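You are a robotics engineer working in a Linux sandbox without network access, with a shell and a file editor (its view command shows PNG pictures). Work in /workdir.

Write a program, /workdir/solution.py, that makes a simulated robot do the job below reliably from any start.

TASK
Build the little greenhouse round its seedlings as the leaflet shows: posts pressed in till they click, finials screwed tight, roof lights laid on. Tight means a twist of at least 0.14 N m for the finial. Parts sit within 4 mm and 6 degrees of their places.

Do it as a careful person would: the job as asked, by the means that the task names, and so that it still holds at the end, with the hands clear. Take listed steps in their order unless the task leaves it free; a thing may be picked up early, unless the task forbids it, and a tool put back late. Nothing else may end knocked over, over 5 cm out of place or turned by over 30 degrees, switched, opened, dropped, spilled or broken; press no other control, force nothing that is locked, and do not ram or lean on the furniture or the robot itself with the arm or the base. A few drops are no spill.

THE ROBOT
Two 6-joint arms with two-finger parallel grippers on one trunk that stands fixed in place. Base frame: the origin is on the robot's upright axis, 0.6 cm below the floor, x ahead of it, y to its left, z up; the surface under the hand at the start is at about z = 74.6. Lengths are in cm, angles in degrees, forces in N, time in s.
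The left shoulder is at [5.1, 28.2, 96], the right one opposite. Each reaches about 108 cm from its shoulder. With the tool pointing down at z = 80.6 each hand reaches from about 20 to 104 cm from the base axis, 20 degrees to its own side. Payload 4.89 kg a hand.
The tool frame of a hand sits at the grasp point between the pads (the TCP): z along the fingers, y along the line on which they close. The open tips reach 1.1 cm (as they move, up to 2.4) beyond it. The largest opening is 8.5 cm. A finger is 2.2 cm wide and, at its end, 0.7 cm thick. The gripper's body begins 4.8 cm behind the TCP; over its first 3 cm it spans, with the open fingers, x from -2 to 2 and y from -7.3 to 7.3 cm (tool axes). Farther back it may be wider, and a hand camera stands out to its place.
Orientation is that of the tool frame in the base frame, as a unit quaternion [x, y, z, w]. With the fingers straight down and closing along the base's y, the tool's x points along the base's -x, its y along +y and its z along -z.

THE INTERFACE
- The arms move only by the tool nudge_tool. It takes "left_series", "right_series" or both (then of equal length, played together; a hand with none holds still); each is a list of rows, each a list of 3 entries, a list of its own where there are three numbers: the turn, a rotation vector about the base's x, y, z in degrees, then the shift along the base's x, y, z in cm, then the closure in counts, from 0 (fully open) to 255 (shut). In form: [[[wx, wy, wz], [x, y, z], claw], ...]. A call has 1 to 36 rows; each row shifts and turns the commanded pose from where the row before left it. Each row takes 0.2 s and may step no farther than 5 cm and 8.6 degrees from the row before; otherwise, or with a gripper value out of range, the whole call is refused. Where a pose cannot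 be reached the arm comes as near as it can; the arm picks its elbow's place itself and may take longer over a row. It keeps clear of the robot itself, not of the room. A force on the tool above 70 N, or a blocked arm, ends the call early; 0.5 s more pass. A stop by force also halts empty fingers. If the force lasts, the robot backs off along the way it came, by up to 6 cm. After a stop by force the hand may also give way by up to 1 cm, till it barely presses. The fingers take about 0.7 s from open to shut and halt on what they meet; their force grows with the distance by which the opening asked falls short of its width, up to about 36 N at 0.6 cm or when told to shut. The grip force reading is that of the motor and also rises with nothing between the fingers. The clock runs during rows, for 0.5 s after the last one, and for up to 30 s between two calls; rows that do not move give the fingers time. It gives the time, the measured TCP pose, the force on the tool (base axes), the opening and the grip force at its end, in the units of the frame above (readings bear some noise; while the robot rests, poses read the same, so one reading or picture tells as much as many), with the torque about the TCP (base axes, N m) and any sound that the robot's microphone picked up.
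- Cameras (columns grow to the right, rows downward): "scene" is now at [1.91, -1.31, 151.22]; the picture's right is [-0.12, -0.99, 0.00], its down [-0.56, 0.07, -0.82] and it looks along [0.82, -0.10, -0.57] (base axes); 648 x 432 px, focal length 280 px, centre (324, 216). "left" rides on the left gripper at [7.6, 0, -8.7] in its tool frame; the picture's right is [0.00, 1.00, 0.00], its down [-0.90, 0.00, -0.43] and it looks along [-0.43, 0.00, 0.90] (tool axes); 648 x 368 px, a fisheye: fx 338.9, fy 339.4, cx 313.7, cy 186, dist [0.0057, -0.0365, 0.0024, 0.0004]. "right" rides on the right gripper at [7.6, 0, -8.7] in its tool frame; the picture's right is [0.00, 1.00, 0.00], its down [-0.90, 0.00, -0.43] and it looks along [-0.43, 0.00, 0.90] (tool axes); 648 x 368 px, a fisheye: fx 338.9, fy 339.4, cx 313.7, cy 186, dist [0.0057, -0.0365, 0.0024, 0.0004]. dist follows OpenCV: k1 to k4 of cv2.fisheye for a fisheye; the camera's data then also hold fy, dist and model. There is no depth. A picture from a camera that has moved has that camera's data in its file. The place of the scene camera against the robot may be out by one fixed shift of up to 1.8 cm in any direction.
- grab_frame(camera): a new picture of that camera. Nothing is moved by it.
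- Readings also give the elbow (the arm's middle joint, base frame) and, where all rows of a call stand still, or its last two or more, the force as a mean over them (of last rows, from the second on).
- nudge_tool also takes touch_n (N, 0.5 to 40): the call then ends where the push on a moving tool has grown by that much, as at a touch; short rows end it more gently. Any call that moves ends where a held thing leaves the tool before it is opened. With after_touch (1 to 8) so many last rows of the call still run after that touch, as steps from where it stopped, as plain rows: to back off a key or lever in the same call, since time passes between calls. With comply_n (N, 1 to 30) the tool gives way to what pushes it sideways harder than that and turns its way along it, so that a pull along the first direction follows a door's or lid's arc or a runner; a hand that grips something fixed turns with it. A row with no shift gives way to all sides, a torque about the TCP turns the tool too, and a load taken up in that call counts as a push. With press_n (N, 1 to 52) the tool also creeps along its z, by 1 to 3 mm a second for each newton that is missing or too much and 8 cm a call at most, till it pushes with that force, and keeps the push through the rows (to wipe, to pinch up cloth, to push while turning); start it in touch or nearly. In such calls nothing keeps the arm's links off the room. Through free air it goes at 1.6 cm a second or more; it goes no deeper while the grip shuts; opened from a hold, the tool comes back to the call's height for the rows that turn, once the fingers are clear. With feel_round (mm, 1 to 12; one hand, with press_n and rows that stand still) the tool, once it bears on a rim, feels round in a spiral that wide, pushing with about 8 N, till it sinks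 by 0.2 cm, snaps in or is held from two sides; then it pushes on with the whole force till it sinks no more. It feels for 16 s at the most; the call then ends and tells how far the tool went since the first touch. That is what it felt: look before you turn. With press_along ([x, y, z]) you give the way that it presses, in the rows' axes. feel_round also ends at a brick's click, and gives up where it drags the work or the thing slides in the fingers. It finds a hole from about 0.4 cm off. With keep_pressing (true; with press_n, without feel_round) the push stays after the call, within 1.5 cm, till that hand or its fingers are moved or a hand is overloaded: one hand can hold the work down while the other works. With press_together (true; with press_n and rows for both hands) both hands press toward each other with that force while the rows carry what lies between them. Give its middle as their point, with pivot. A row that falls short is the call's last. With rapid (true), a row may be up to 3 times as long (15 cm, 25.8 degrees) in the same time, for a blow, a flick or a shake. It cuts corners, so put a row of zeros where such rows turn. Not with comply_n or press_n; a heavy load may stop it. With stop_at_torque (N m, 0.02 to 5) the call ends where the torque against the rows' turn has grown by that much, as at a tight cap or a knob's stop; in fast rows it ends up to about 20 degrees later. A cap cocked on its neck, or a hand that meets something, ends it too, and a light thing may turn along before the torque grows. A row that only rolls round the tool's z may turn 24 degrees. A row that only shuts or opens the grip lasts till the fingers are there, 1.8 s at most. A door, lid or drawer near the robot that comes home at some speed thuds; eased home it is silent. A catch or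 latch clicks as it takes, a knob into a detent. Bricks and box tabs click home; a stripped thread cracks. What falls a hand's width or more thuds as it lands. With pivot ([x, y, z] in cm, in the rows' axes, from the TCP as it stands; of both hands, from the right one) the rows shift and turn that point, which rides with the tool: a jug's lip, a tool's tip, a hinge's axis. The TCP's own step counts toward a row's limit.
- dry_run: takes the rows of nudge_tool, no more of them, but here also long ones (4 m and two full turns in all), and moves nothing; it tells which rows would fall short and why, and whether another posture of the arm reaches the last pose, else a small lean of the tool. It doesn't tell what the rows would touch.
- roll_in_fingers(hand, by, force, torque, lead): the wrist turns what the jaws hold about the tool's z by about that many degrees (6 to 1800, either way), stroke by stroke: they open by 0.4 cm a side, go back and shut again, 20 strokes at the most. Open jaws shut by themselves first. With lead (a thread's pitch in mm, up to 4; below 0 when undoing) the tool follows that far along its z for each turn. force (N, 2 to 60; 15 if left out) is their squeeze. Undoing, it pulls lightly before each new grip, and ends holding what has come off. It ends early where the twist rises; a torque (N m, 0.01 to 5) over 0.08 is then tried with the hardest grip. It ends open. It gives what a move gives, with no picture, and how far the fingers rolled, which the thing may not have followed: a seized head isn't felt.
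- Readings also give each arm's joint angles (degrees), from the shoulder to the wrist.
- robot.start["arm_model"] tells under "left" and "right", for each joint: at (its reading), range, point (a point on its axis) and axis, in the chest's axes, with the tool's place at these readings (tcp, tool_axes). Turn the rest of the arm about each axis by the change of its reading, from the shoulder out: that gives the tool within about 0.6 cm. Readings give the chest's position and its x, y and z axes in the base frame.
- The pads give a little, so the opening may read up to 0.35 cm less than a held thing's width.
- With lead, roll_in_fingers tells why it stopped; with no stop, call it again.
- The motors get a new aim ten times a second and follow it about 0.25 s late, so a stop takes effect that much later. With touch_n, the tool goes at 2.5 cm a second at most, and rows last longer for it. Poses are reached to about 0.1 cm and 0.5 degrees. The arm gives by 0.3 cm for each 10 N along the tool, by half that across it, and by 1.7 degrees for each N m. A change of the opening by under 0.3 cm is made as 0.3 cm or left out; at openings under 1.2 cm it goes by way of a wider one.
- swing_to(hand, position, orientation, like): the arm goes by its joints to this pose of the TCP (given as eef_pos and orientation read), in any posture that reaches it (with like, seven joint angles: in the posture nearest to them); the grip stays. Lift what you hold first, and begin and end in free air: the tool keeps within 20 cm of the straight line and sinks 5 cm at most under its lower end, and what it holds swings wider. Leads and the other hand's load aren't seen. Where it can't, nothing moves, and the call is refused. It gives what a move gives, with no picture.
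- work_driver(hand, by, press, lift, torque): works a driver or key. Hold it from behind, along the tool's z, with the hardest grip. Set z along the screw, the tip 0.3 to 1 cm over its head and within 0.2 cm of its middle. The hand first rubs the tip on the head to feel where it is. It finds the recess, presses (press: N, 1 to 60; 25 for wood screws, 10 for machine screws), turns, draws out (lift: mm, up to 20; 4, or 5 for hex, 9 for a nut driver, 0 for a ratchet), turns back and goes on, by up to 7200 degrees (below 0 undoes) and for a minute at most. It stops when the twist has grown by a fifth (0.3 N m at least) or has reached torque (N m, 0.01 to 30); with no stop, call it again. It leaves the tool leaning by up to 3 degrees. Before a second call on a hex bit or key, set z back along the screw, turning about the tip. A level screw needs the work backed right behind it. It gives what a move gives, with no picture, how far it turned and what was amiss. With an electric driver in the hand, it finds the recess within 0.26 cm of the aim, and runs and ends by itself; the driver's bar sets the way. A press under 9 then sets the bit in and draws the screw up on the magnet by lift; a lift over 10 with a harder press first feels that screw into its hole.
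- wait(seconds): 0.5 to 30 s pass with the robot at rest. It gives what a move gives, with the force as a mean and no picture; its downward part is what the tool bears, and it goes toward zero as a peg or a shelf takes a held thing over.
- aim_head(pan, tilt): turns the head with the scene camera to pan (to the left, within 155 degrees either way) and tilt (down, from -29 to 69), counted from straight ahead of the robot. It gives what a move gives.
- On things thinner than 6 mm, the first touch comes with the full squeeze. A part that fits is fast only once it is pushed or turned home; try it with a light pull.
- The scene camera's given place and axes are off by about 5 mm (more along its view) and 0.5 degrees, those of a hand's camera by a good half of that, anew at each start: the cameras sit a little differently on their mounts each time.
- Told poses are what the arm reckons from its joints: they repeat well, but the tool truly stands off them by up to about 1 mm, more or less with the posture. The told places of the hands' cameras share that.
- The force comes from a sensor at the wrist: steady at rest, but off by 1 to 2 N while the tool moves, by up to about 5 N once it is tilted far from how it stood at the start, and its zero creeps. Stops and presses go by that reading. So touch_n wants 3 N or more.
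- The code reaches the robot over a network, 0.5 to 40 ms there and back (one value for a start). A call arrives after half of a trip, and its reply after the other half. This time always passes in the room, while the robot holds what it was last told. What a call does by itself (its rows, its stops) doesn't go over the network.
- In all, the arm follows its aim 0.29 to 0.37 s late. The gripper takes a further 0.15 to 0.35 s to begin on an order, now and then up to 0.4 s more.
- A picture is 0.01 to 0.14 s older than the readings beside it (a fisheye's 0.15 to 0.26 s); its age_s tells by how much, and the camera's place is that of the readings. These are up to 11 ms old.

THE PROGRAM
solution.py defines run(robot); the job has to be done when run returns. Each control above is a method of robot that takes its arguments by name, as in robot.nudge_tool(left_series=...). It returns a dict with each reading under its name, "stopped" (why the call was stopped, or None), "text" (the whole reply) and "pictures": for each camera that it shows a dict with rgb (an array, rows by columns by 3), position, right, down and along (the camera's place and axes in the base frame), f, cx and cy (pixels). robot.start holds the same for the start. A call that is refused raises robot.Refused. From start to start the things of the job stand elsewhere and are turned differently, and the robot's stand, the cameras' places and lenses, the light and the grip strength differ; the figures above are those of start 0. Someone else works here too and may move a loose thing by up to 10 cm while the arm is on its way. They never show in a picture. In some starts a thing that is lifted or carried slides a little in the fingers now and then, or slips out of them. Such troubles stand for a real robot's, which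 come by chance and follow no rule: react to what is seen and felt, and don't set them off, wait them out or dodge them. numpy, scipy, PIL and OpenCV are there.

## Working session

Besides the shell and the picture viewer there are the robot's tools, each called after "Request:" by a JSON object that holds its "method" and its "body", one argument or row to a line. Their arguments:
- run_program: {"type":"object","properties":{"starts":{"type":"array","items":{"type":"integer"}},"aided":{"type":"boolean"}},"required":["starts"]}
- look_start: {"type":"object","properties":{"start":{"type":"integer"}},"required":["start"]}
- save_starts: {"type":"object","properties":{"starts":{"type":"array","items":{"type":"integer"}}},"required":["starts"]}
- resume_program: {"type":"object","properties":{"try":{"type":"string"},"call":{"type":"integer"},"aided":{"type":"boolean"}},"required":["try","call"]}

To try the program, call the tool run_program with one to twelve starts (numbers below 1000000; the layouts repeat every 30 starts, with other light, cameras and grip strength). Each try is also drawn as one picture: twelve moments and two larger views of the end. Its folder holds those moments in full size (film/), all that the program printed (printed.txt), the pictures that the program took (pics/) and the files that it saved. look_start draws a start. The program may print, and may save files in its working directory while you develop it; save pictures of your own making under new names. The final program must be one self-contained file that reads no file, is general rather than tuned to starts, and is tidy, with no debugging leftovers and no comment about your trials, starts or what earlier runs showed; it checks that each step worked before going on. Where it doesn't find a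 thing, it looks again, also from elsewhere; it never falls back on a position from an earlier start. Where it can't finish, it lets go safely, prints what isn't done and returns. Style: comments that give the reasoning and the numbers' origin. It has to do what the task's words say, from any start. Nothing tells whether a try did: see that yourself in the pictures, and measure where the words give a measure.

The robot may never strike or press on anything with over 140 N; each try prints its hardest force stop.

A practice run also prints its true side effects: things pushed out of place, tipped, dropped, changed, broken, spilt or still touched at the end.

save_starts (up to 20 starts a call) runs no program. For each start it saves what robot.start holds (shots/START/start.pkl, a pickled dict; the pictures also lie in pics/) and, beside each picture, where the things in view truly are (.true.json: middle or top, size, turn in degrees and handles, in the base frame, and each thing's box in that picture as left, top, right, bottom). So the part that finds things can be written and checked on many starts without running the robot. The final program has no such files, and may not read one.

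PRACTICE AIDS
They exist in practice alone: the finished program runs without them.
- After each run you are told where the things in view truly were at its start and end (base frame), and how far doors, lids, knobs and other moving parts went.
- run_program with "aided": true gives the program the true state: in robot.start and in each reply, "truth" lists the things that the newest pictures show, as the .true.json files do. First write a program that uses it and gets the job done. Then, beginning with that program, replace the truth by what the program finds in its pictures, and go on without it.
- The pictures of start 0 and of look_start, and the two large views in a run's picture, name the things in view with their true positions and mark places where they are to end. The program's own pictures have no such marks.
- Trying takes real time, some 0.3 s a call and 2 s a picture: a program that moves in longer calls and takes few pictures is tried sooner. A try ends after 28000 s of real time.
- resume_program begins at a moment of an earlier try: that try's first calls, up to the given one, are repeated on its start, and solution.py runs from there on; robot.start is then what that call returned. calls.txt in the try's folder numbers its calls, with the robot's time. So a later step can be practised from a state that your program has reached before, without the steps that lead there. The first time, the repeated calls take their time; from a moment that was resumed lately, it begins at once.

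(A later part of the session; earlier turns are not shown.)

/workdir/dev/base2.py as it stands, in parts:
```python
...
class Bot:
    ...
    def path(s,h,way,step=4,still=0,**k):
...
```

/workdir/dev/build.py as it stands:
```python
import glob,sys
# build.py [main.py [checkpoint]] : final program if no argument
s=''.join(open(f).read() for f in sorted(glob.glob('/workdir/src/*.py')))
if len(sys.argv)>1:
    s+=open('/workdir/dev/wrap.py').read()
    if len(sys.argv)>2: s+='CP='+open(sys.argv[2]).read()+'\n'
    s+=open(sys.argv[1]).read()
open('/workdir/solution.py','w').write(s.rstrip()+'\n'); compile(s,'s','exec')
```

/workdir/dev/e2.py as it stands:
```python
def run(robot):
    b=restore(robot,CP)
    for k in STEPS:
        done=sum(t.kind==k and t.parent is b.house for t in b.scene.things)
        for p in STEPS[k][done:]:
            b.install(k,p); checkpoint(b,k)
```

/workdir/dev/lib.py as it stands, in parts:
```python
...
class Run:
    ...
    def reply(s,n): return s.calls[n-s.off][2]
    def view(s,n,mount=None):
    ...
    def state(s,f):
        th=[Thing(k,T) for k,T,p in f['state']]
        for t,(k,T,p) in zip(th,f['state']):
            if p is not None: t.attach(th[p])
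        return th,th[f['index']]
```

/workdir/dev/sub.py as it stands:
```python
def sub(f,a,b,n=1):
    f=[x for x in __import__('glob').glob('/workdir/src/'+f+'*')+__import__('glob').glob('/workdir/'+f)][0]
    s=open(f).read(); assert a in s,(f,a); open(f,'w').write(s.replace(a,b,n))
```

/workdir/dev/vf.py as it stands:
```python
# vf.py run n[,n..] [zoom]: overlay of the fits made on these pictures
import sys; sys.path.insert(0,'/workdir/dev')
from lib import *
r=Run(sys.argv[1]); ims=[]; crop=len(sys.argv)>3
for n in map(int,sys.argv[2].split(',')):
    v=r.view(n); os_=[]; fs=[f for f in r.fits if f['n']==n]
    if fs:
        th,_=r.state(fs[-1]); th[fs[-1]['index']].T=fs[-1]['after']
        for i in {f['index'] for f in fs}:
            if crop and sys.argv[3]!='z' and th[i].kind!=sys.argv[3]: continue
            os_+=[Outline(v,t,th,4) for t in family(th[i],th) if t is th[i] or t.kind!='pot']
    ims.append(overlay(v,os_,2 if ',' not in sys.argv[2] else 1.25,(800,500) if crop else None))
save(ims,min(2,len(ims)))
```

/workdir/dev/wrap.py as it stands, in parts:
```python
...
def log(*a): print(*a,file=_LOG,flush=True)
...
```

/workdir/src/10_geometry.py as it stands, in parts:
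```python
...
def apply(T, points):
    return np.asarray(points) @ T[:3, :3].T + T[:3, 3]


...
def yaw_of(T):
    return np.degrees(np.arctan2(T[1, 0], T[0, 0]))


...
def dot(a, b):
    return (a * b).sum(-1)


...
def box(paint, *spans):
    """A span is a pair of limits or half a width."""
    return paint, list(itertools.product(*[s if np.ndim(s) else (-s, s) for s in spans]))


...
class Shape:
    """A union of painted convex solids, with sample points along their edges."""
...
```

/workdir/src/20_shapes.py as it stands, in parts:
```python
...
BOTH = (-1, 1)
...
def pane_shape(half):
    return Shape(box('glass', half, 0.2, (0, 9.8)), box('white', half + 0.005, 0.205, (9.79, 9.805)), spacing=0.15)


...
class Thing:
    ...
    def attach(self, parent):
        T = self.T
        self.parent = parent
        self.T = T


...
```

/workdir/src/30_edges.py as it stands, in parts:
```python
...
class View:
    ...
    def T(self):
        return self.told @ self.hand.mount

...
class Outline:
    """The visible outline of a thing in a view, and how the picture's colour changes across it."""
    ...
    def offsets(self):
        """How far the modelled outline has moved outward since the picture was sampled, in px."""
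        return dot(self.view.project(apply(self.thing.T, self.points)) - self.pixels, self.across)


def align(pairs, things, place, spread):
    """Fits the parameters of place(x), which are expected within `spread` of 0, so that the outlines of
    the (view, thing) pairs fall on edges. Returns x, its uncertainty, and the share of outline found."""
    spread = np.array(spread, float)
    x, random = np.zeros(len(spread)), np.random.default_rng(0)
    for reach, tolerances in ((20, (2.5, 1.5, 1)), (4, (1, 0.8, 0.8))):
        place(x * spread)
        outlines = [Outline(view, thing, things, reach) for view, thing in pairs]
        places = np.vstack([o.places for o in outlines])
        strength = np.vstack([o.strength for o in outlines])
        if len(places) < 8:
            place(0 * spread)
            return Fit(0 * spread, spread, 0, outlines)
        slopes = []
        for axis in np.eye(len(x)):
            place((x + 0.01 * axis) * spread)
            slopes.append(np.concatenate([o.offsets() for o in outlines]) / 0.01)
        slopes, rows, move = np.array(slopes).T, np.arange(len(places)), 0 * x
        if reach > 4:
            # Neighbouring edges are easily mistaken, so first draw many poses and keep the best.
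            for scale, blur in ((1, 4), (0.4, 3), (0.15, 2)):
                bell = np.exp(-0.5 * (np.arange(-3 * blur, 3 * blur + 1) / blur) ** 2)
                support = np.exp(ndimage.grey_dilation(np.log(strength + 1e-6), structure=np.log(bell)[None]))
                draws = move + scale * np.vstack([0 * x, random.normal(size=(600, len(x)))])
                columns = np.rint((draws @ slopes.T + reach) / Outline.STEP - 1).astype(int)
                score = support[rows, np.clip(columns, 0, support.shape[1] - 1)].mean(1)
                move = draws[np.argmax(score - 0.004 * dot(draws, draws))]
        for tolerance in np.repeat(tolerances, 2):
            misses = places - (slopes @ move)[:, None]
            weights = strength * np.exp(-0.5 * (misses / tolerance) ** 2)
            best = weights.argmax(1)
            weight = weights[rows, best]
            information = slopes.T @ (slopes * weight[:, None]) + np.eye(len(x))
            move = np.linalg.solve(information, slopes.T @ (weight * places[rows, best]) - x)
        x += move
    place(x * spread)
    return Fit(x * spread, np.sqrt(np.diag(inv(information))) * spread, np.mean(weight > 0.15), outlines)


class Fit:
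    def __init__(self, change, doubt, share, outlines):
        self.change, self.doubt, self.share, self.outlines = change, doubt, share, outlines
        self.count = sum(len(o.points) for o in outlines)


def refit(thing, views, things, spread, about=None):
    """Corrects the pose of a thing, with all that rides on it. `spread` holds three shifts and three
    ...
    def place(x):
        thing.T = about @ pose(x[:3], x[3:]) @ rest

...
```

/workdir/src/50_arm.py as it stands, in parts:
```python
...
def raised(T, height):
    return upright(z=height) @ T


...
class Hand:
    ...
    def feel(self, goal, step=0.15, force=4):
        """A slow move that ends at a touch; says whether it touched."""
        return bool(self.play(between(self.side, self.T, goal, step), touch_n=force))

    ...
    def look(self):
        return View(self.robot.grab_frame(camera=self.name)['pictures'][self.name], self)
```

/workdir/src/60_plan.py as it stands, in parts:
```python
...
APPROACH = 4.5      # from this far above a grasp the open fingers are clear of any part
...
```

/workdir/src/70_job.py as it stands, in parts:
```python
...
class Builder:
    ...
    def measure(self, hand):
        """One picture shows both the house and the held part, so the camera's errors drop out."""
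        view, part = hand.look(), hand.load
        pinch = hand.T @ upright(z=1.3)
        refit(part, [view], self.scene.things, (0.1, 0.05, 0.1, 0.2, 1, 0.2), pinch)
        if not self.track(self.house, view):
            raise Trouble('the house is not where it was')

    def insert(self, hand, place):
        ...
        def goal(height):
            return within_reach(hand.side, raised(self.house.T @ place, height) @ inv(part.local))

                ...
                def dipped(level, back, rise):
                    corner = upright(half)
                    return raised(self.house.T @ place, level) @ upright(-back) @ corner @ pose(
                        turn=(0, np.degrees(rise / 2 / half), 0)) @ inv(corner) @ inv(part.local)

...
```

View /workdir/view/m.png

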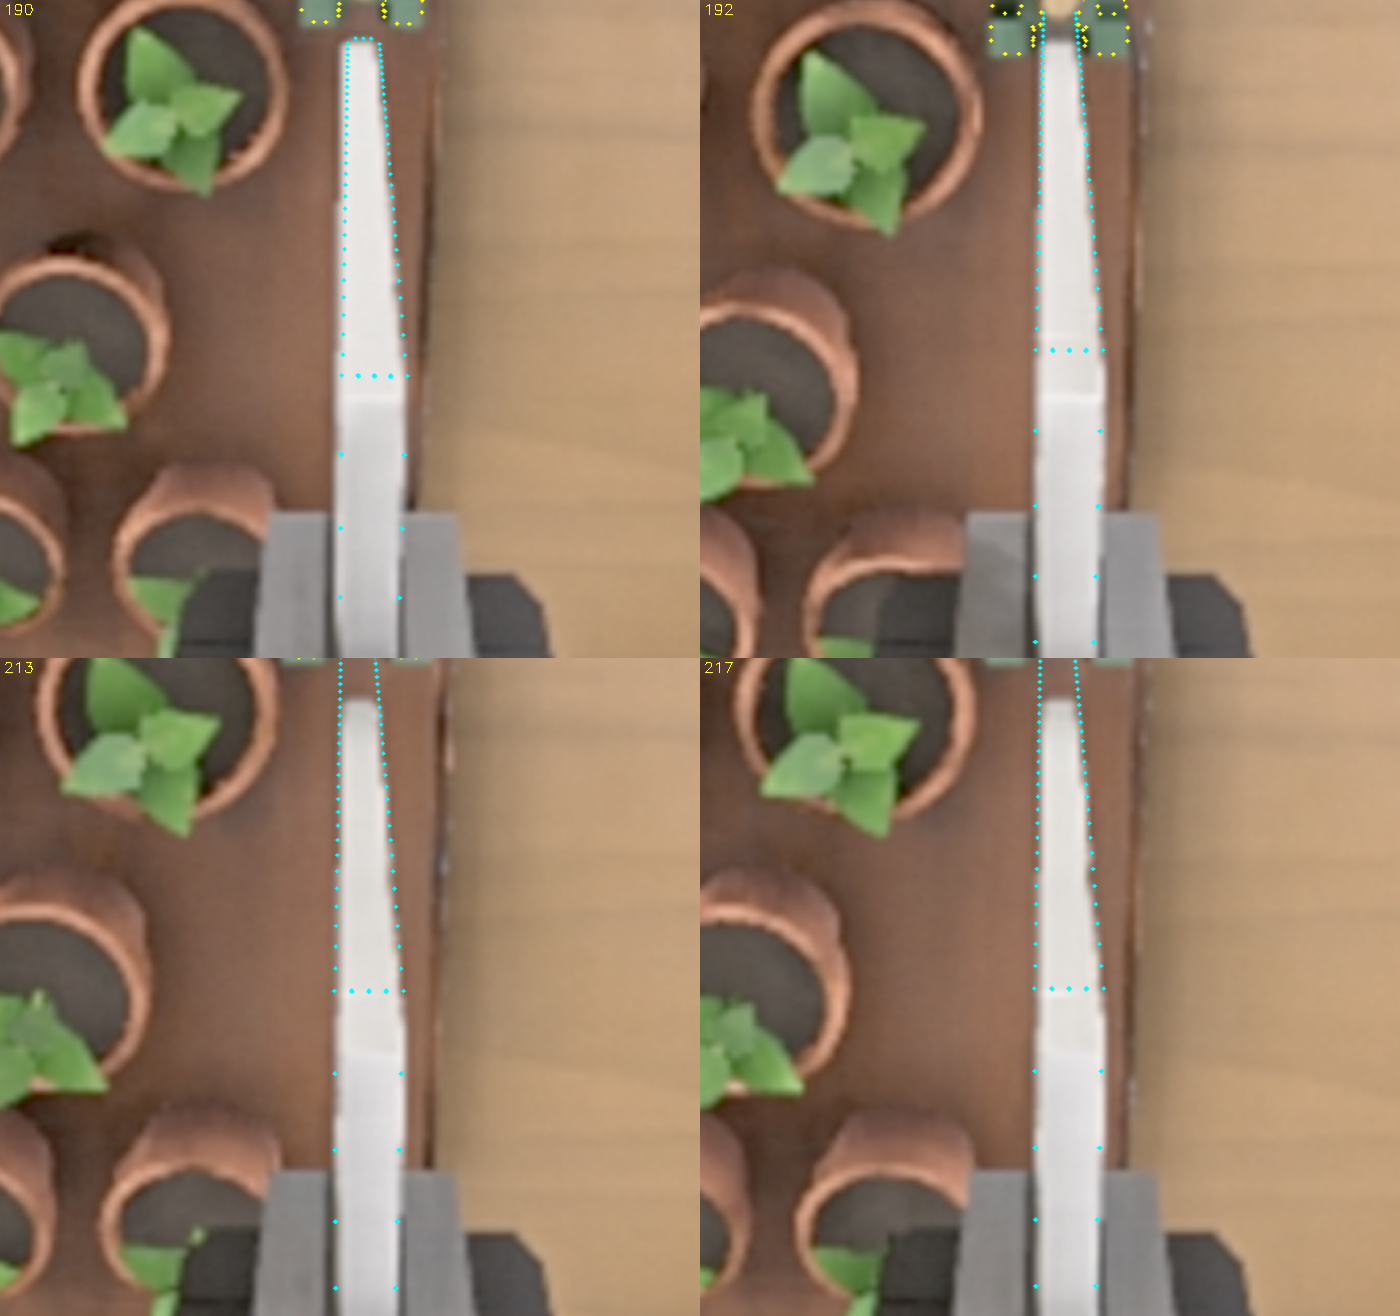

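```bash
cd /workdir && python - <<'EOF'
import sys; sys.path.insert(0,'dev')
from sub import sub
sub('20',"""    return Shape(box('glass', half, 0.2, (0, 9.8)), box('white', half + 0.005, 0.205, (9.79, 9.805)), spacing=0.15)""",
"""    return Shape(box('glass', half - 0.005, 0.2, (0, 9.8)), box('white', half, 0.205, (9.79, 9.805)),
                 *[box('white', (i * (half - 0.01), i * half), 0.205, (0, 9.8)) for i in BOTH], spacing=0.15)""")
s=open('src/30_edges.py').read()
a=s.index("def align("); b=s.index("class Fit:")
s=s[:a]+'''def align(pairs, things, place, spread):
    """Fits the parameters of place(x), which are expected within `spread` of 0, so that the outlines of
    the (view, thing) pairs fall on edges."""
    # A last parameter lets the outlines swell by about half a pixel, as blur makes bright things do.
    spread = np.array(spread, float)
    x, random = np.zeros(len(spread) + 1), np.random.default_rng(0)
    prior = np.eye(len(x))
    for reach, tolerances in ((20, (2.5, 1.5, 1)), (4, (1, 0.8, 0.8))):
        place(x[:-1] * spread)
        outlines = [Outline(view, thing, things, reach) for view, thing in pairs]
        places = np.vstack([o.places for o in outlines])
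        strength = np.vstack([o.strength for o in outlines])
        if len(places) < 8:
            place(0 * spread)
            return Fit(0 * spread, spread, 0, outlines)
        slopes = np.full((len(places), len(x)), 0.5)
        for k in np.arange(len(spread)):
            place((x + 0.01 * prior[k])[:-1] * spread)
            slopes[:, k] = np.concatenate([o.offsets() for o in outlines]) / 0.01
        # The few points on a short edge may tell as much as the many on a long one.
        leverage = dot(slopes @ inv(slopes.T @ slopes + prior), slopes)
        leverage /= leverage.sum()
        rows, move, x[-1] = np.arange(len(places)), 0 * x, 0
        if reach > 4:
            # Neighbouring edges are easily mistaken, so first draw many poses and keep the best.
            for scale, blur in ((1, 4), (0.4, 3), (0.15, 2)):
                bell = np.exp(-0.5 * (np.arange(-3 * blur, 3 * blur + 1) / blur) ** 2)
                support = np.exp(ndimage.grey_dilation(np.log(strength + 1e-6), structure=np.log(bell)[None]))
                draws = move + scale * np.vstack([0 * x, random.normal(size=(600, len(x)))])
                columns = np.rint((draws @ slopes.T + reach) / Outline.STEP - 1).astype(int)
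                score = support[rows, np.clip(columns, 0, support.shape[1] - 1)] @ leverage
                move = draws[np.argmax(score - 0.004 * dot(draws, draws))]
        for tolerance in np.repeat(tolerances, 2):
            misses = places - (slopes @ move)[:, None]
            weights = strength * np.exp(-0.5 * (misses / tolerance) ** 2)
            best = weights.argmax(1)
            weight = weights[rows, best]
            information = slopes.T @ (slopes * weight[:, None]) + prior
            move = np.linalg.solve(information, slopes.T @ (weight * places[rows, best]) - x)
        x += move
    place(x[:-1] * spread)
    return Fit(x[:-1] * spread, np.sqrt(np.diag(inv(information)))[:-1] * spread, leverage @ (weight > 0.15), outlines)


'''+s[b:]
open('src/30_edges.py','w').write(s)
EOF
cat > /tmp/a.py <<'EOF'
import sys; sys.path.insert(0,'/workdir/dev')
from lib import *
r=Run('009_start16'); L=None; last=None
for f in r.fits:
    th,t=r.state(f)
    if f['about'] is not None:
        if last!=f['index']: L=inv(f['T'])@t.T; last=f['index']
        v=r.view(f['n']); t.T=f['T']@L; T0=t.T; fit=refit(t,[v],th,f['spread'],f['about'])
        tip=np.array([9.25,0,0]) if 'pane' in t.kind else np.array([0,0,-1.2])
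        print(f['n'],t.kind,fit.count,fit.change.round(2),round(fit.share,2),'tip',(apply(inv(f['T'])@t.T,tip)).round(2))
    elif t.kind=='plinth':
        v=r.view(f['n']); fit=refit(t,[v],th,f['spread']); print('      ',t.T[:3,3].round(2),round(yaw_of(t.T),2),round(fit.share,2))
EOF
python /tmp/a.py; python dev/vz.py 009_start16 192,227 270 60 360 130 'plinth,post'
```

```text
117 post 96 [-0.06  0.02  0.01  0.01  0.7   0.01] 0.63 tip [ 1.88  0.01 10.61]
       [80.61 12.46 74.19] 97.94 0.93
119 post 103 [-0.08  0.   -0.01  0.05  0.78  0.  ] 0.66 tip [ 1.87 -0.02 10.58]
       [80.61 12.49 74.19] 98.07 0.83
136 post 94 [-0.06  0.03 -0.04 -0.09  0.65  0.  ] 0.7 tip [ 0.04  0.04 10.59]
       [80.56 12.45 74.2 ] 97.71 0.82
138 post 83 [-0.06  0.01 -0.05 -0.03  0.73  0.01] 0.68 tip [ 0.05  0.   10.58]
       [80.55 12.42 74.2 ] 97.78 0.8
156 post 84 [ 0.07 -0.04  0.12 -0.1   0.43  0.02] 0.7 tip [ 0.13 -0.02 10.8 ]
       [80.57 12.53 74.21] 97.79 0.88
158 post 90 [ 0.03 -0.07  0.11 -0.16  0.61  0.02] 0.74 tip [ 0.12 -0.04 10.79]
       [80.56 12.52 74.21] 97.9 0.88
173 post 94 [-0.05 -0.03 -0.04 -0.17  0.93 -0.01] 0.72 tip [ 0.09 -0.01 10.69]
       [80.55 12.49 74.16] 98.32 0.83
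175 post 83 [-0.04 -0.02 -0.05 -0.16  0.95  0.  ] 0.77 tip [ 0.11  0.   10.67]
       [80.56 12.53 74.16] 98.25 0.83
190 long pane 82 [ 0.02 -0.07  0.    0.05 -0.12 -0.01] 0.96 tip [ 3.51 -0.04  9.54]
       [80.54 12.63 74.12] 98.29 0.75
192 long pane 81 [ 0.03 -0.05  0.    0.06  0.1   0.01] 0.98 tip [ 3.55 -0.02  9.52]
       [80.55 12.64 74.15] 98.08 0.77
199 long pane 81 [ 0.01 -0.05 -0.01  0.08 -0.09 -0.03] 0.95 tip [ 3.51 -0.02  9.52]
       [80.58 12.67 74.17] 98.29 0.67
201 long pane 81 [-0.   -0.04 -0.01  0.04 -0.04 -0.05] 0.98 tip [ 3.5  -0.01  9.52]
       [80.58 12.68 74.17] 98.39 0.7
203 long pane 85 [ 0.02 -0.08  0.    0.02  0.05  0.02] 0.95 tip [ 3.54 -0.05  9.53]
       [80.56 12.71 74.14] 98.53 0.68
206 long pane 80 [ 0.02 -0.05 -0.    0.07  0.06  0.  ] 0.97 tip [ 3.54 -0.02  9.52]
       [80.57 12.64 74.15] 98.16 0.79
213 long pane 81 [ 0.01 -0.07 -0.    0.08  0.12 -0.  ] 0.96 tip [ 3.54 -0.04  9.52]
       [80.57 12.65 74.17] 98.18 0.75
215 long pane 80 [-0.   -0.06 -0.01  0.06 -0.02 -0.03] 0.96 tip [ 3.51 -0.03  9.52]
       [80.54 12.67 74.13] 98.23 0.69
217 long pane 80 [ 0.01 -0.04 -0.01  0.1  -0.03  0.02] 0.97 tip [ 3.52 -0.01  9.52]
       [80.58 12.68 74.14] 98.27 0.7
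220 long pane 80 [ 0.   -0.03 -0.01  0.05 -0.12 -0.  ] 0.97 tip [3.5  0.   9.53]
       [80.55 12.71 74.12] 98.14 0.64
227 long pane 80 [ 0.   -0.05 -0.01  0.07 -0.14  0.  ] 0.97 tip [ 3.49 -0.02  9.53]
       [80.55 12.62 74.12] 98.19 0.73
229 long pane 82 [-0.01 -0.06 -0.    0.03 -0.22 -0.  ] 0.95 tip [ 3.47 -0.03  9.54]
       [80.57 12.64 74.12] 98.34 0.69
231 long pane 80 [-0.01 -0.02 -0.02  0.04 -0.31  0.  ] 0.97 tip [3.46 0.01 9.53]
       [80.61 12.73 74.14] 98.26 0.7
```

View /workdir/view/m.png

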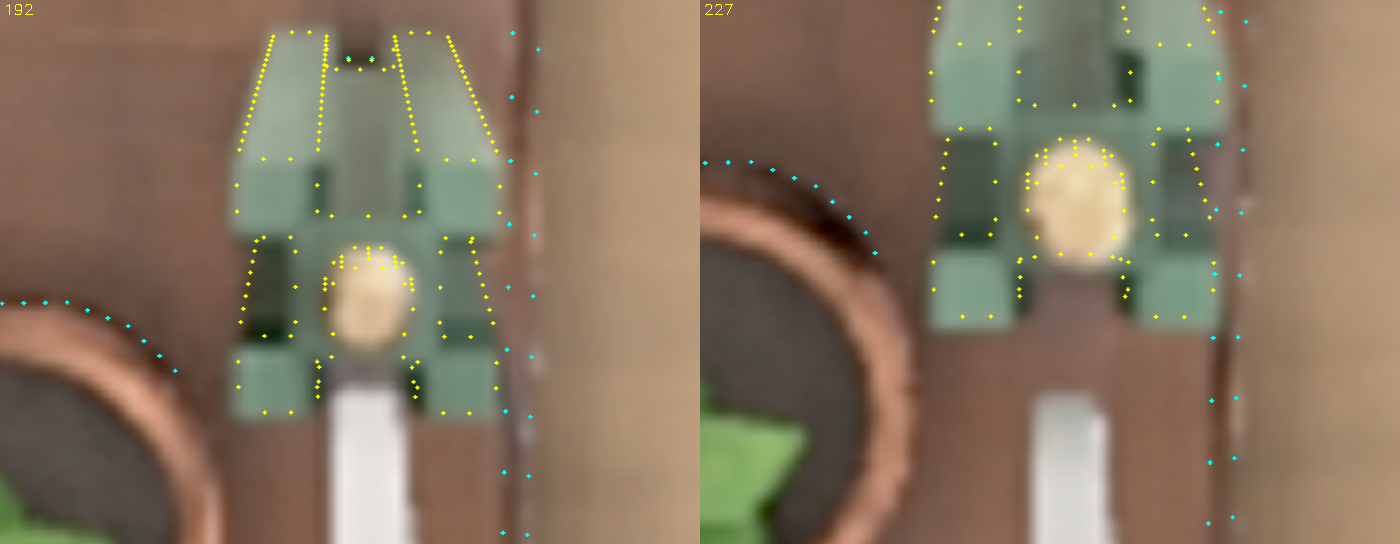

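```bash
cd /workdir && python - <<'EOF'
import sys; sys.path.insert(0,'dev')
from sub import sub
sub('20',"box('green', (0.35 * i, 0.9 * i), (0.35 * j, 0.9 * j), (0, 10))","box('green', (0.27 * i, 0.9 * i), (0.27 * j, 0.9 * j), (0, 10))")
sub('70',"""        refit(part, [view], self.scene.things, (0.1, 0.05, 0.1, 0.2, 1, 0.2), pinch)
""","""        part.local = hand.grip
        refit(part, [view], self.scene.things, (0.1, 0.05, 0.1, 0.2, 1, 0.2), pinch)
""")
sub('70',"""            hand.load = part
""","""            hand.load, hand.grip = part, part.local
""")
sub('70',"""                hand.move(dipped(entry + 0.25, 0.15, 0.7))
                hand.feel(dipped(entry - 0.35, 0.15, 0.7))
                self.measure(hand)
                hand.move(dipped(entry - 0.35, -0.05, 0.7))
                self.measure(hand)
                hand.feel(goal(entry - 0.5))
                self.measure(hand)
""","""                hand.move(dipped(entry + 0.25, 0.17, 0.8))
                hand.feel(dipped(entry - 0.4, 0.17, 0.8))
                hand.move(dipped(entry - 0.4, -0.13, 0.8))
                hand.feel(dipped(entry - 0.5, -0.13, 0))
                self.measure(hand)
""")
EOF
python dev/build.py dev/e2.py runs/009_start16/cp_182.txt
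```

```text
(no output)
```

Request:
{"method": "resume_program", "body": {
  "try": "runs/009_start16",
  "call": 182,
  "aided": true
}}

```text
start 16: the program crashed; ended at 349 s after 27 calls; force stops 0; side effects: none; picture: runs/010_start16/film.png
truly, at the start (base frame, cm): greenhouse plinth middle [80.6, 12.5, 75.4], turned -82.0 degrees; potted seedling middle [97.6, 4.3, 77.3], turned 14.0 degrees; potted seedling middle [76.0, -10.0, 77.3], turned 147.0 degrees; potted seedling middle [69.7, -23.4, 77.3], turned -24.0 degrees; potted seedling middle [82.3, -39.8, 77.3], turned 68.0 degrees; potted seedling middle [66.8, -13.0, 77.3], turned -50.0 degrees; long pane middle [94.6, 36.2, 79.7], turned -88.0 degrees; short pane middle [85.6, 35.8, 79.7], turned -88.0 degrees; long pane middle [90.1, 36.0, 79.7], turned -88.0 degrees; short pane middle [81.1, 35.6, 79.7], turned -88.0 degrees; gable middle [61.9, 41.3, 77.5], turned 8.0 degrees; roof light middle [87.4, -19.4, 75.6], turned -87.0 degrees; gable middle [66.9, 37.2, 77.5], turned 6.0 degrees; roof light middle [106.0, -16.3, 75.6], turned -167.0 degrees; ridge beam middle [63.3, 9.9, 74.7], turned 86.0 degrees; corner post middle [71.1, 45.0, 80.8], turned -79.0 degrees
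truly, at the end (base frame, cm): greenhouse plinth middle [80.5, 12.5, 75.4], turned -82.0 degrees; potted seedling middle [76.8, 18.0, 78.5], turned 36.0 degrees; potted seedling middle [84.2, 7.0, 78.5], turned 155.0 degrees; potted seedling middle [78.7, 6.3, 78.5], turned 14.0 degrees; potted seedling middle [82.4, 18.8, 78.5], turned 121.0 degrees; potted seedling middle [80.5, 12.6, 78.5], turned -27.0 degrees; long pane middle [94.3, 36.5, 79.7], turned -88.0 degrees; short pane middle [85.6, 35.8, 79.7], turned -88.0 degrees; long pane middle [86.8, 13.5, 81.5], turned 98.0 degrees; short pane middle [81.1, 35.6, 79.7], turned -88.0 degrees; gable middle [61.9, 41.3, 77.5], turned 8.0 degrees; roof light middle [87.4, -19.4, 75.6], turned -87.0 degrees; gable middle [66.9, 37.2, 77.5], turned 6.0 degrees; roof light middle [106.0, -16.3, 75.6], turned -167.0 degrees; ridge beam middle [63.3, 9.9, 74.7], turned 86.0 degrees; corner post middle [85.4, 23.1, 81.4], turned -172.0 degrees
Traceback (most recent call last):
  File "solution.py", line 1232, in run
    b.install(k,p); checkpoint(b,k)
    ~~~~~~~~~^^^^^
  File "solution.py", line 1212, in w
    return fn(self,*a,**k)
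  File "solution.py", line 1169, in install
    hand = self.pick_up(part, carry)
  File "solution.py", line 1067, in pick_up
    hand.move(raised(hand.T, APPROACH), step=1.5)
    ~~~~~~~~~^^^^^^^^^^^^^^^^^^^^^^^^^^^^^^^^^^^^
  File "solution.py", line 672, in move
    raise Trouble(stopped)
<run_path>.Trouble: stopped in row 4 (left hand): the held thing left the tool; the commanded pose is now the measured one
```

```bash
cd /workdir && cat runs/010_start16/log.txt | cut -c1-200 | tail -n +10
```

```text
188 nudge l 4 [0.  0.  4.5] 255  t 314.6 p [90.43, 30.24, 88.72] F [0.2, -0.8, -1.5] T [0.08, 0.02, -0.01] w 0.39
>> insert  [ 0.  -6.3  2.4]|0
189 nudge l 27 [ -4.46 -11.03  10.35] 255  t 320.9 p [86.01, 19.09, 99.14] F [0.6, -0.3, -0.2] T [0.06, 0.11, 0.01] w 0.39
190 look left
   fit 190 long pane held [ 0.01 -0.01 -0.    0.04  0.14 -0.01] +- [0.07 0.01 0.1  0.08 0.53 0.14] share 1.00 of 79
   fit 190 plinth  [ 0.04  0.02 -0.01  0.    0.   -0.17] +- [0.01 0.01 0.03 0.   0.   0.07] share 0.77 of 232
191 nudge l 3 [-0.03  0.14 -2.48] 255  t 322.3 p [85.95, 19.3, 96.63] F [0.0, 0.1, 0.0] T [0.02, 0.01, 0.0] w 0.39
192 look left
   fit 192 long pane held [ 0.01 -0.01 -0.01 -0.   -0.08 -0.  ] +- [0.07 0.01 0.1  0.08 0.55 0.14] share 0.97 of 81
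   fit 192 plinth  [ 0.03 -0.02 -0.02  0.    0.    0.05] +- [0.01 0.01 0.03 0.   0.   0.07] share 0.76 of 232
193 nudge l 1 [ 0.04 -0.03 -0.2 ] 255  t 323.4 p [86.03, 19.21, 96.47] F [0.3, -0.1, -0.3] T [0.05, 0.06, 0.02] w 0.39
194 nudge l 2 [-0.08  0.3  -0.04] 255  t 324.4 p [85.97, 19.57, 96.41] F [0.2, -0.2, -0.4] T [0.07, 0.04, 0.0] w 0.39
195 nudge l 5 [-0.02 -0.06 -0.63] 255 {'touch_n': 4} t 326.1 p [85.96, 19.53, 95.78] F [0.1, 0.0, -0.8] T [0.04, 0.03, 0.01] w 0.39
196 nudge l 2 [-0.05  0.27 -0.  ] 255  t 327.2 p [85.94, 19.69, 95.76] F [-0.2, -1.8, -0.5] T [-0.03, -0.03, 0.02] w 0.39
197 nudge l 3 [ 0.03 -0.3  -0.23] 255 {'touch_n': 4} t 328.6 p [85.93, 19.41, 95.59] F [0.8, -2.4, 0.4] T [-0.21, 0.02, -0.02] w 0.39 stopped in row 3 (left hand): TOUCH
198 look left
   fit 198 long pane held [ 0.04 -0.04  0.01 -0.03  0.59 -0.  ] +- [0.09 0.01 0.1  0.09 0.9  0.14] share 0.86 of 78
   fit 198 plinth  [0.01 0.01 0.02 0.   0.   0.03] +- [0.01 0.01 0.03 0.   0.   0.06] share 0.73 of 252
199 nudge l 2 [ 0.07 -0.15 -0.12] 255 {'touch_n': 4} t 329.8 p [86.02, 19.31, 95.5] F [0.1, -2.9, -0.1] T [-0.19, 0.1, 0.0] w 0.39
200 nudge l 18 [-0.02 -0.05 -8.93] 255 {'touch_n': 4} t 334.1 p [86.02, 19.29, 86.54] F [0.6, -3.8, 1.3] T [0.09, 0.05, -0.03] w 0.39
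201 nudge l 7 [-0.02 -0.03 -0.97] 255 {'touch_n': 4} t 335.9 p [86.02, 19.31, 86.12] F [0.6, -1.9, 0.5] T [0.17, 0.07, 0.03] w 0.39 stopped in row 6 (left hand): TOUCH
height 0.05135468290265521
>> let_go  plinth[80.56 12.66 74.14]
202 nudge l 1 [0. 0. 0.] 213  t 337.2 p [85.98, 19.4, 86.12] F [0.0, -0.4, 0.2] T [0.06, 0.0, 0.0] w 1.41
203 nudge l 4 [0.  0.  4.5] 213  t 338.7 p [86.0, 19.39, 90.62] F [0.2, -0.4, -0.3] T [0.06, 0.03, -0.01] w 1.41
## checkpoint 203 long pane
>> install long pane [0.  6.3 2.4]|0
>> grasp long pane[94.69 36.16 74.77] left tilt 0 cost 1.7
204 nudge l 10 [ 8.46 22.52  1.6 ] 201  t 341.5 p [94.45, 41.94, 92.18] F [0.1, 0.0, -0.3] T [0.03, 0.03, 0.01] w 1.8
205 look left
   fit 205 pane rack  [-0.11 -0.1   0.    0.    0.   -0.06] +- [0.01 0.01 0.   0.   0.   0.05] share 0.73 of 349
   fit 205 long pane  [ 0.05 -0.    0.   -0.05  0.27  0.01] +- [0.04 0.02 0.   0.12 0.43 0.06] share 1.00 of 140
206 nudge l 2 [-0.07 -0.03 -3.43] 201  t 342.7 p [94.36, 41.92, 88.75] F [-0.3, 0.2, -0.6] T [-0.01, -0.03, 0.02] w 1.8
207 nudge l 12 [ 0.02 -0.01 -4.5 ] 201 {'touch_n': 4} t 345.8 p [94.39, 41.92, 84.21] F [0.0, -0.3, -0.5] T [0.05, 0.01, 0.0] w 1.8
208 nudge l 1 [0. 0. 0.] 255  t 347.3 p [94.42, 41.92, 84.2] F [0.2, 0.3, 0.0] T [-0.02, -0.05, 0.06] w 0.39
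209 nudge l 4 [0.  0.  4.5] 255  t 348.6 p [94.39, 41.88, 88.72] F [0.0, -0.2, -0.5] T [0.03, 0.02, -0.02] w 0.0 stopped in row 4 (left hand): the held thing left the tool; the commanded pose is now t
```

```bash
cd /workdir && python - <<'EOF'
import sys; sys.path.insert(0,'dev')
from sub import sub
sub('70',"""            part.T = part.T @ carry.take_turn
            part.attach(hand)
            hand.load, hand.grip = part, part.local
            hand.move(raised(hand.T, APPROACH), step=1.5)
""","""            part.T = part.T @ carry.take_turn
            home = part.parent, part.local
            part.attach(hand)
            hand.load, hand.grip = part, part.local
            try:
                hand.move(raised(hand.T, APPROACH), step=1.5)
            except Trouble:
                part.parent, part.local = home
                hand.load = None
                hand.look()
                return None
""")
EOF
python dev/build.py dev/e2.py runs/010_start16/cp_203.txt
```

```text
(no output)
```

Request:
{"method": "resume_program", "body": {
  "try": "runs/010_start16",
  "call": 203,
  "aided": true
}}

```text
start 16: the program crashed; ended at 553 s after 140 calls; force stops 0; side effects: none; picture: runs/011_start16/film.png
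truly, at the start (base frame, cm): greenhouse plinth middle [80.6, 12.5, 75.4], turned -82.0 degrees; potted seedling middle [97.6, 4.3, 77.3], turned 14.0 degrees; potted seedling middle [76.0, -10.0, 77.3], turned 147.0 degrees; potted seedling middle [69.7, -23.4, 77.3], turned -24.0 degrees; potted seedling middle [82.3, -39.8, 77.3], turned 68.0 degrees; potted seedling middle [66.8, -13.0, 77.3], turned -50.0 degrees; long pane middle [94.6, 36.2, 79.7], turned -88.0 degrees; short pane middle [85.6, 35.8, 79.7], turned -88.0 degrees; long pane middle [90.1, 36.0, 79.7], turned -88.0 degrees; short pane middle [81.1, 35.6, 79.7], turned -88.0 degrees; gable middle [61.9, 41.3, 77.5], turned 8.0 degrees; roof light middle [87.4, -19.4, 75.6], turned -87.0 degrees; gable middle [66.9, 37.2, 77.5], turned 6.0 degrees; roof light middle [106.0, -16.3, 75.6], turned -167.0 degrees; ridge beam middle [63.3, 9.9, 74.7], turned 86.0 degrees; corner post middle [71.1, 45.0, 80.8], turned -79.0 degrees
truly, at the end (base frame, cm): greenhouse plinth middle [80.2, 12.4, 75.4], turned -84.0 degrees; potted seedling middle [76.7, 18.0, 78.5], turned 34.0 degrees; potted seedling middle [83.7, 6.7, 78.5], turned 153.0 degrees; potted seedling middle [78.1, 6.2, 78.5], turned 12.0 degrees; potted seedling middle [82.3, 18.6, 78.5], turned 119.0 degrees; potted seedling middle [80.2, 12.4, 78.5], turned -28.0 degrees; long pane middle [74.0, 11.8, 81.5], turned -84.0 degrees; short pane middle [79.2, 22.2, 81.5], turned -174.0 degrees; long pane middle [86.5, 13.1, 81.5], turned 96.0 degrees; short pane middle [81.3, 2.7, 81.5], turned -174.0 degrees; gable middle [81.2, 2.7, 89.9], turned 96.0 degrees; roof light middle [87.4, -19.4, 75.6], turned -87.0 degrees; gable middle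 [79.2, 22.1, 89.9], turned -84.0 degrees; roof light middle [106.0, -16.3, 75.6], turned -167.0 degrees; ridge beam middle [66.4, 15.7, 74.7], turned 85.0 degrees; corner post middle [85.4, 22.8, 81.4], turned -174.0 degrees
Traceback (most recent call last):
  File "solution.py", line 1239, in run
    b.install(k,p); checkpoint(b,k)
    ~~~~~~~~~^^^^^
  File "solution.py", line 1219, in w
    return fn(self,*a,**k)
  File "solution.py", line 1176, in install
    hand = self.pick_up(part, carry)
  File "solution.py", line 1062, in pick_up
    hand = self.grasp(part, carry)
  File "solution.py", line 1219, in w
    return fn(self,*a,**k)
  File "solution.py", line 1052, in grasp
    raise Trouble(f'the fingers meet something above the {part.kind}')
<run_path>.Trouble: the fingers meet something above the beam
```

```bash
cd /workdir && cat > dev/lg.sh <<'EOF'
#!/bin/bash
# short log: lg.sh run
grep -a 'install\|height\|fit \|TOUCH\|stopped\|heard\|feel_round\|>> grasp\|find_again\|set_down\|slide\|roll\|!!' /workdir/runs/$1*/log.txt | sed -e 's/+- \[[^]]*\]//' -e "s/{'touch_n': \([0-9]*\)}/tn\1/" -e 's/stopped in row \([0-9]*\) ([a-z]* hand): /r\1 /' -e 's/  */ /g' -e 's/\[ /[/g' -e 's/, / /g' | cut -c1-${2:-170}
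EOF
chmod +x dev/lg.sh; dev/lg.sh 011
```

```text
>> install long pane [0. 6.3 2.4]|0
>> grasp long pane[94.69 36.16 74.77] left tilt 0 cost 1.7
 fit 205 pane rack [-0.07 -0.08 0. 0. 0. -0.03] share 0.73 of 346
 fit 205 long pane [0.05 -0.01 0. -0.1 0.1 -0. ] share 1.00 of 140
 fit 211 long pane held [0.05 -0.03 0.02 -0.39 0.17 0.06] share 0.98 of 83
 fit 211 plinth [0. -0.03 0.09 0. 0. 0.09] share 0.81 of 289
 fit 213 long pane held [0.04 -0.01 0.02 -0.37 -0.03 0.18] share 0.98 of 83
 fit 213 plinth [-0. 0.01 0.03 0. 0. -0.15] share 0.79 of 290
 fit 222 long pane held [0.02 -0. 0.01 -0.32 -0.44 0.11] share 0.83 of 81
 fit 222 plinth [-0.01 0.01 -0. 0. 0. -0.18] share 0.76 of 294
225 nudge l 7 [-0.04 -0. -0.91] 255 tn4 t 370.3 p [73.46 17.47 86.17] F [0.4 -2.8 -1.5] T [-0.25 -0.04 0.0] w 0.39 r5 TOUCH
height 0.016810635698945475
>> install short pane [-9.8 0. 2.4]|90
>> grasp short pane[81.12 35.7 74.77] left tilt 0 cost 0.7
 fit 229 pane rack [0.04 0.12 0. 0. 0. 0.14] share 0.68 of 270
 fit 229 short pane [0.02 0.02 0. 0.2 -0.14 -0.17] share 0.84 of 132
233 nudge l 4 [0. 0. 4.5] 255 t 386.2 p [81.35 33.4 88.78] F [0.2 -0.7 0.2] T [0.09 0.03 -0.02] w 0.0 r4 the held thing left the tool; the commanded pose is now the measu
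>> grasp short pane[81.26 35.63 74.77] left tilt 0 cost 0.7
 fit 236 pane rack [0.02 0.06 0. 0. 0. -0.07] share 0.42 of 261
 fit 236 pane rack [0.16 0.26 0. 0. 0. -2.63] share 0.53 of 265
 fit 236 short pane [0.5 -0.06 0. -0.95 0.44 1.61] share 0.52 of 145
 fit 242 short pane held [-0.02 -0. -0. -0.33 0.28 -0.1 ] share 1.00 of 52
 fit 242 plinth [-0.04 0.1 -0.05 0. 0. -0.31] share 0.81 of 490
 fit 244 short pane held [-0.01 -0. -0. -0.32 0.14 -0.09] share 0.99 of 52
 fit 244 plinth [-0. -0.03 0.03 0. 0. 0.01] share 0.77 of 481
252 nudge l 6 [0.66 0.14 -0.38] 255 tn4 t 410.8 p [79.34 2.58 95.74] F [2.8 -0.2 -1.5] T [0.11 -0.25 0.0] w 0.39 r6 TOUCH
 fit 253 short pane held [0.04 0.01 0.02 -0.33 0.56 -0.06] share 1.00 of 47
 fit 253 plinth [-0. 0.03 -0.03 0. 0. -0.01] share 0.79 of 518
256 nudge l 7 [-0.01 -0.04 -1.02] 255 tn4 t 418.6 p [79.59 2.65 86.05] F [-0.4 -0.5 0.6] T [0.07 -0.03 0.02] w 0.39 r7 TOUCH
height -0.09331631239383853
>> install short pane [9.8 0. 2.4]|90
>> grasp short pane[86. 35.79 74.77] left tilt 0 cost 0.5
 fit 260 pane rack [-0.08 -0.16 0. 0. 0. 2.08] share 0.98 of 132
 fit 260 short pane [0.01 0.04 0. 0.25 -0.1 -0.02] share 0.95 of 133
 fit 266 short pane held [-0.01 -0.02 -0.01 -0.29 0.07 -0.05] share 0.98 of 82
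 fit 266 plinth [0.01 0.12 0.06 0. 0. -0.6 ] share 0.76 of 566
 fit 268 short pane held [0.05 -0.02 -0. -0.22 1.05 0. ] share 0.97 of 79
 fit 268 plinth [-0.06 -0.11 0. 0. 0. 0.47] share 0.77 of 533
 fit 275 short pane held [-0.01 -0.01 -0.01 -0.36 -0.58 0.02] share 1.00 of 81
 fit 275 plinth [0.05 -0.04 0. 0. 0. -0.05] share 0.78 of 557
276 nudge l 2 [0.14 0.11 -0.17] 255 tn4 t 447.1 p [76.94 22.02 95.68] F [0.0 -0.9 -0.8] T [0.13 0.02 0.0] w 0.39 r2 TOUCH
height 9.592305142973728
 fit 278 short pane held [-0.03 -0.04 -0.01 -0.38 0.22 -0.04] share 0.93 of 83
 fit 278 plinth [0.02 0.04 -0.03 0. 0. 0.13] share 0.78 of 525
 fit 287 short pane held [0.05 -0.03 0.02 -0.2 0.27 -0.01] share 0.98 of 46
 fit 287 plinth [-0.01 0. 0.01 0. 0. -0.15] share 0.71 of 548
289 nudge l 18 [0.1 0.06 -8.79] 255 tn4 t 463.1 p [76.98 22.02 87.35] F [-0.6 -0.4 -0.9] T [0.04 0.17 0.0] w 0.39 r18 TOUCH
height 1.202848066012919
 fit 291 short pane held [-0. -0.02 -0. -0.32 -0.01 -0.03] share 0.98 of 82
 fit 291 plinth [-0. -0.05 0. 0. 0. 0.03] share 0.77 of 537
 fit 298 short pane held [0.04 -0.02 0.01 -0.27 0.45 -0.04] share 0.99 of 74
 fit 298 plinth [0.03 -0. 0.01 0. 0. 0.01] share 0.74 of 545
301 nudge l 7 [0.11 0.02 -1. ] 255 tn4 t 480.3 p [76.94 22.08 86.1] F [-1.1 -0.4 0.9] T [0.04 0.14 0.04] w 0.39 r7 TOUCH
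height -0.036242089907460695
>> install gable [-9.8 0. 12.4]|90
>> grasp gable[61.91 41.27 74.17] left tilt 0 cost 0.8
 fit 305 gable [0.15 -0.08 0. 0. 0. -0.17] share 0.89 of 142
 fit 311 gable held [0.01 0.03 -0.1 -0.04 -0.24 0.09] share 0.76 of 57
 fit 311 plinth [-0.01 0. -0.01 0. 0. 0.09] share 0.84 of 392
 fit 313 gable held [-0.02 0.01 -0.1 -0.02 0.15 0.04] share 0.68 of 62
 fit 313 plinth [0.04 -0.04 -0.03 0. 0. 0.05] share 0.85 of 336
316 nudge l 7 [0.01 0.03 -1. ] 255 tn4 t 504.2 p [80.34 2.69 91.14] F [-0.7 -0.1 -0.6] T [0.01 0.07 0.01] w 1.8 r6 TOUCH
height 0.6991613058897457
317 nudge l 2 [0. 0. 0.] 255 {'press_n': 8 'feel_round': 4 'press_along': [0 0 -1]} t 511.7 p [79.65 2.64 90.52] F [1.0 -1.5 0.1] T [0.0 0.25 -0.03] w 1.8 the left tool w
height 0.08779495128221981
>> install gable [9.8 0. 12.4]|90
>> grasp gable[66.97 37.17 74.17] left tilt 0 cost 1.7
 fit 321 gable [-0.03 -0.07 0. 0. 0. 0.24] share 0.87 of 142
 fit 327 gable held [0.01 0.03 0.01 0.07 -0.26 -0.05] share 0.67 of 65
 fit 327 plinth [-0.25 0.41 0.04 0. 0. -0.96] share 0.66 of 359
 fit 329 gable held [0.02 0.06 -0.05 0.07 -0.15 -0.05] share 0.68 of 62
 fit 329 plinth [-0.02 -0.09 -0.01 0. 0. -0.61] share 0.84 of 305
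336 nudge l 5 [0.06 0.02 -0.69] 255 tn4 t 539.6 p [77.67 21.94 90.45] F [-0.3 -0.2 -0.2] T [0.07 0.1 0.05] w 1.8 r4 TOUCH
height 0.012667673012401792
>> install beam [0. 0. 17.1]|0
>> grasp beam[63.21 9.83 74.17] left tilt 0 cost 0.5
 fit 340 beam [0.19 -0.12 0. 0. 0. -0.02] share 0.70 of 106
342 nudge l 12 [0.02 0.07 -4.55] 141 tn4 t 551.7 p [63.56 13.25 77.46] F [0.8 -1.1 0.3] T [0.15 0.1 0.01] w 3.75 r12 TOUCH
```

```bash
cd /workdir && grep -a '^33[7-9]\|^34\|^31[4-7]' runs/011_start16/log.txt | cut -c1-420; cat > /tmp/a.py <<'EOF'
import sys; sys.path.insert(0,'/workdir/dev')
from lib import *
r=Run('011_start16')
for n in (231,232,233,234,235,236): print(n,[(t['centre'],t['yaw'],t['tilt']) for t in r.reply(n).get('truth') or [] if 'short' in t['name']])
for n in (338,339,340,341,342): print(n,[(t['centre'],t['yaw']) for t in r.reply(n).get('truth') or [] if 'beam' in t['name']])
print(r.reply(317)['text'][-600:]); print([k for k in r.reply(317)])
EOF
python /tmp/a.py; python dev/vf.py 011_start16 236,313,329,340
```

```text
314 nudge l 1 [ 0.02 -0.05 -0.18] 255  t 501.5 p [80.32, 2.73, 91.63] F [0.4, 0.0, -0.5] T [0.0, 0.07, 0.01] w 1.8
315 nudge l 1 [0.02 0.04 0.01] 255  t 502.4 p [80.33, 2.74, 91.64] F [0.4, 0.2, -0.5] T [-0.02, 0.08, 0.02] w 1.8
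316 nudge l 7 [ 0.01  0.03 -1.  ] 255 {'touch_n': 4} t 504.2 p [80.34, 2.69, 91.14] F [-0.7, -0.1, -0.6] T [0.01, 0.07, 0.01] w 1.8 stopped in row 6 (left hand): TOUCH
317 nudge l 2 [0. 0. 0.] 255 {'press_n': 8, 'feel_round': 4, 'press_along': [0, 0, -1]} t 511.7 p [79.65, 2.64, 90.52] F [1.0, -1.5, 0.1] T [0.0, 0.25, -0.03] w 1.8 the left tool went since the first touch: [-0.68, -0.09, 0.01] stopped in row 2 (left hand): it sank and bears again, or is held from two sides; the commanded pose is now the measured one
337 nudge l 1 [0. 0. 0.] 171  t 540.9 p [77.77, 21.97, 90.43] F [-0.2, -0.6, -0.1] T [0.1, -0.02, 0.02] w 2.76
338 nudge l 4 [0.  0.  4.5] 171  t 542.4 p [77.76, 21.95, 94.95] F [0.6, -1.0, -0.7] T [0.14, 0.08, 0.0] w 2.76
339 nudge l 21 [-14.32  -8.93 -10.12] 141  t 547.5 p [63.46, 12.98, 84.81] F [0.1, -0.9, 0.1] T [0.12, 0.03, 0.03] w 3.75
340 look left
341 nudge l 2 [ 0.11  0.22 -3.48] 141  t 548.6 p [63.55, 13.13, 81.38] F [0.0, -0.2, 0.2] T [0.03, 0.01, 0.02] w 3.75
342 nudge l 12 [ 0.02  0.07 -4.55] 141 {'touch_n': 4} t 551.7 p [63.56, 13.25, 77.46] F [0.8, -1.1, 0.3] T [0.15, 0.1, 0.01] w 3.75 stopped in row 12 (left hand): TOUCH
343 nudge l 3 [0. 0. 4.] 141  t 553.0 p [63.57, 13.27, 81.44] F [0.5, 0.0, -0.6] T [0.0, 0.08, 0.0] w 3.75
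231 [([85.6, 35.8, 79.7], -88.0, 0), ([81.1, 35.6, 79.7], -88.0, 0)]
232 [([85.6, 35.8, 79.7], -88.0, 0), ([81.2, 35.6, 79.7], -88.0, 0)]
233 [([85.6, 35.8, 79.7], -88.0, 0), ([81.3, 35.3, 79.7], -88.0, 2)]
234 [([85.6, 35.8, 79.7], -88.0, 0), ([81.3, 35.3, 79.7], -88.0, 2)]
235 [([85.6, 35.8, 79.7], -88.0, 0), ([81.3, 35.3, 79.7], -88.0, 2)]
236 [([85.6, 35.8, 79.7], -88.0, 0), ([81.3, 35.3, 79.7], -88.0, 2)]
338 [([63.3, 9.9, 74.7], 86.0)]
339 [([63.3, 9.9, 74.7], 86.0)]
340 [([63.3, 9.9, 74.7], 86.0)]
341 [([66.1, 15.1, 74.7], 85.0)]
342 [([66.4, 15.7, 74.7], 85.0)]
n force: [-0.67, 0.12, -0.32]
right_wrist_torque: [-0.04, -0.06, 0.0]
right_width: 5.28
right_gripper_force: 0.0
right_joint angles: [-6.3, -25.6, 0.0, 121.8, 96.3, 90.0, -6.7]
right_elbow: [-12.19, -39.3, 134.32]
left joints allow a turn about the tool's z of: [200.0, -150.0]
the left tool went since the first touch: [-0.68, -0.09, 0.01]
chest position: [-0.0, -0.0, 96.01]
chest axes: [[1.0, 0.0001, 0.0], [-0.0001, 1.0, 0.0], [0.0, 0.0, 1.0]]
head pan, tilt: [4.9, 44.2]
stopped in row 2 (left hand): it sank and bears again, or is held from two sides; the commanded pose is now the measured one
['stopped', 'text', 'time', 'left_eef_pos', 'left_orientation', 'left_force', 'left_mean force', 'left_wrist_torque', 'left_width', 'left_gripper_force', 'left_joint angles', 'left_elbow', 'right_eef_pos', 'right_orientation', 'right_force', 'right_mean force', 'right_wrist_torque', 'right_width', 'right_gripper_force', 'right_joint angles', 'right_elbow', "left joints allow a turn about the tool's z of", 'the left tool went since the first touch', 'chest position', 'chest axes', 'head pan, tilt', 'stopped in row 2 (left hand)', 'truth']
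```

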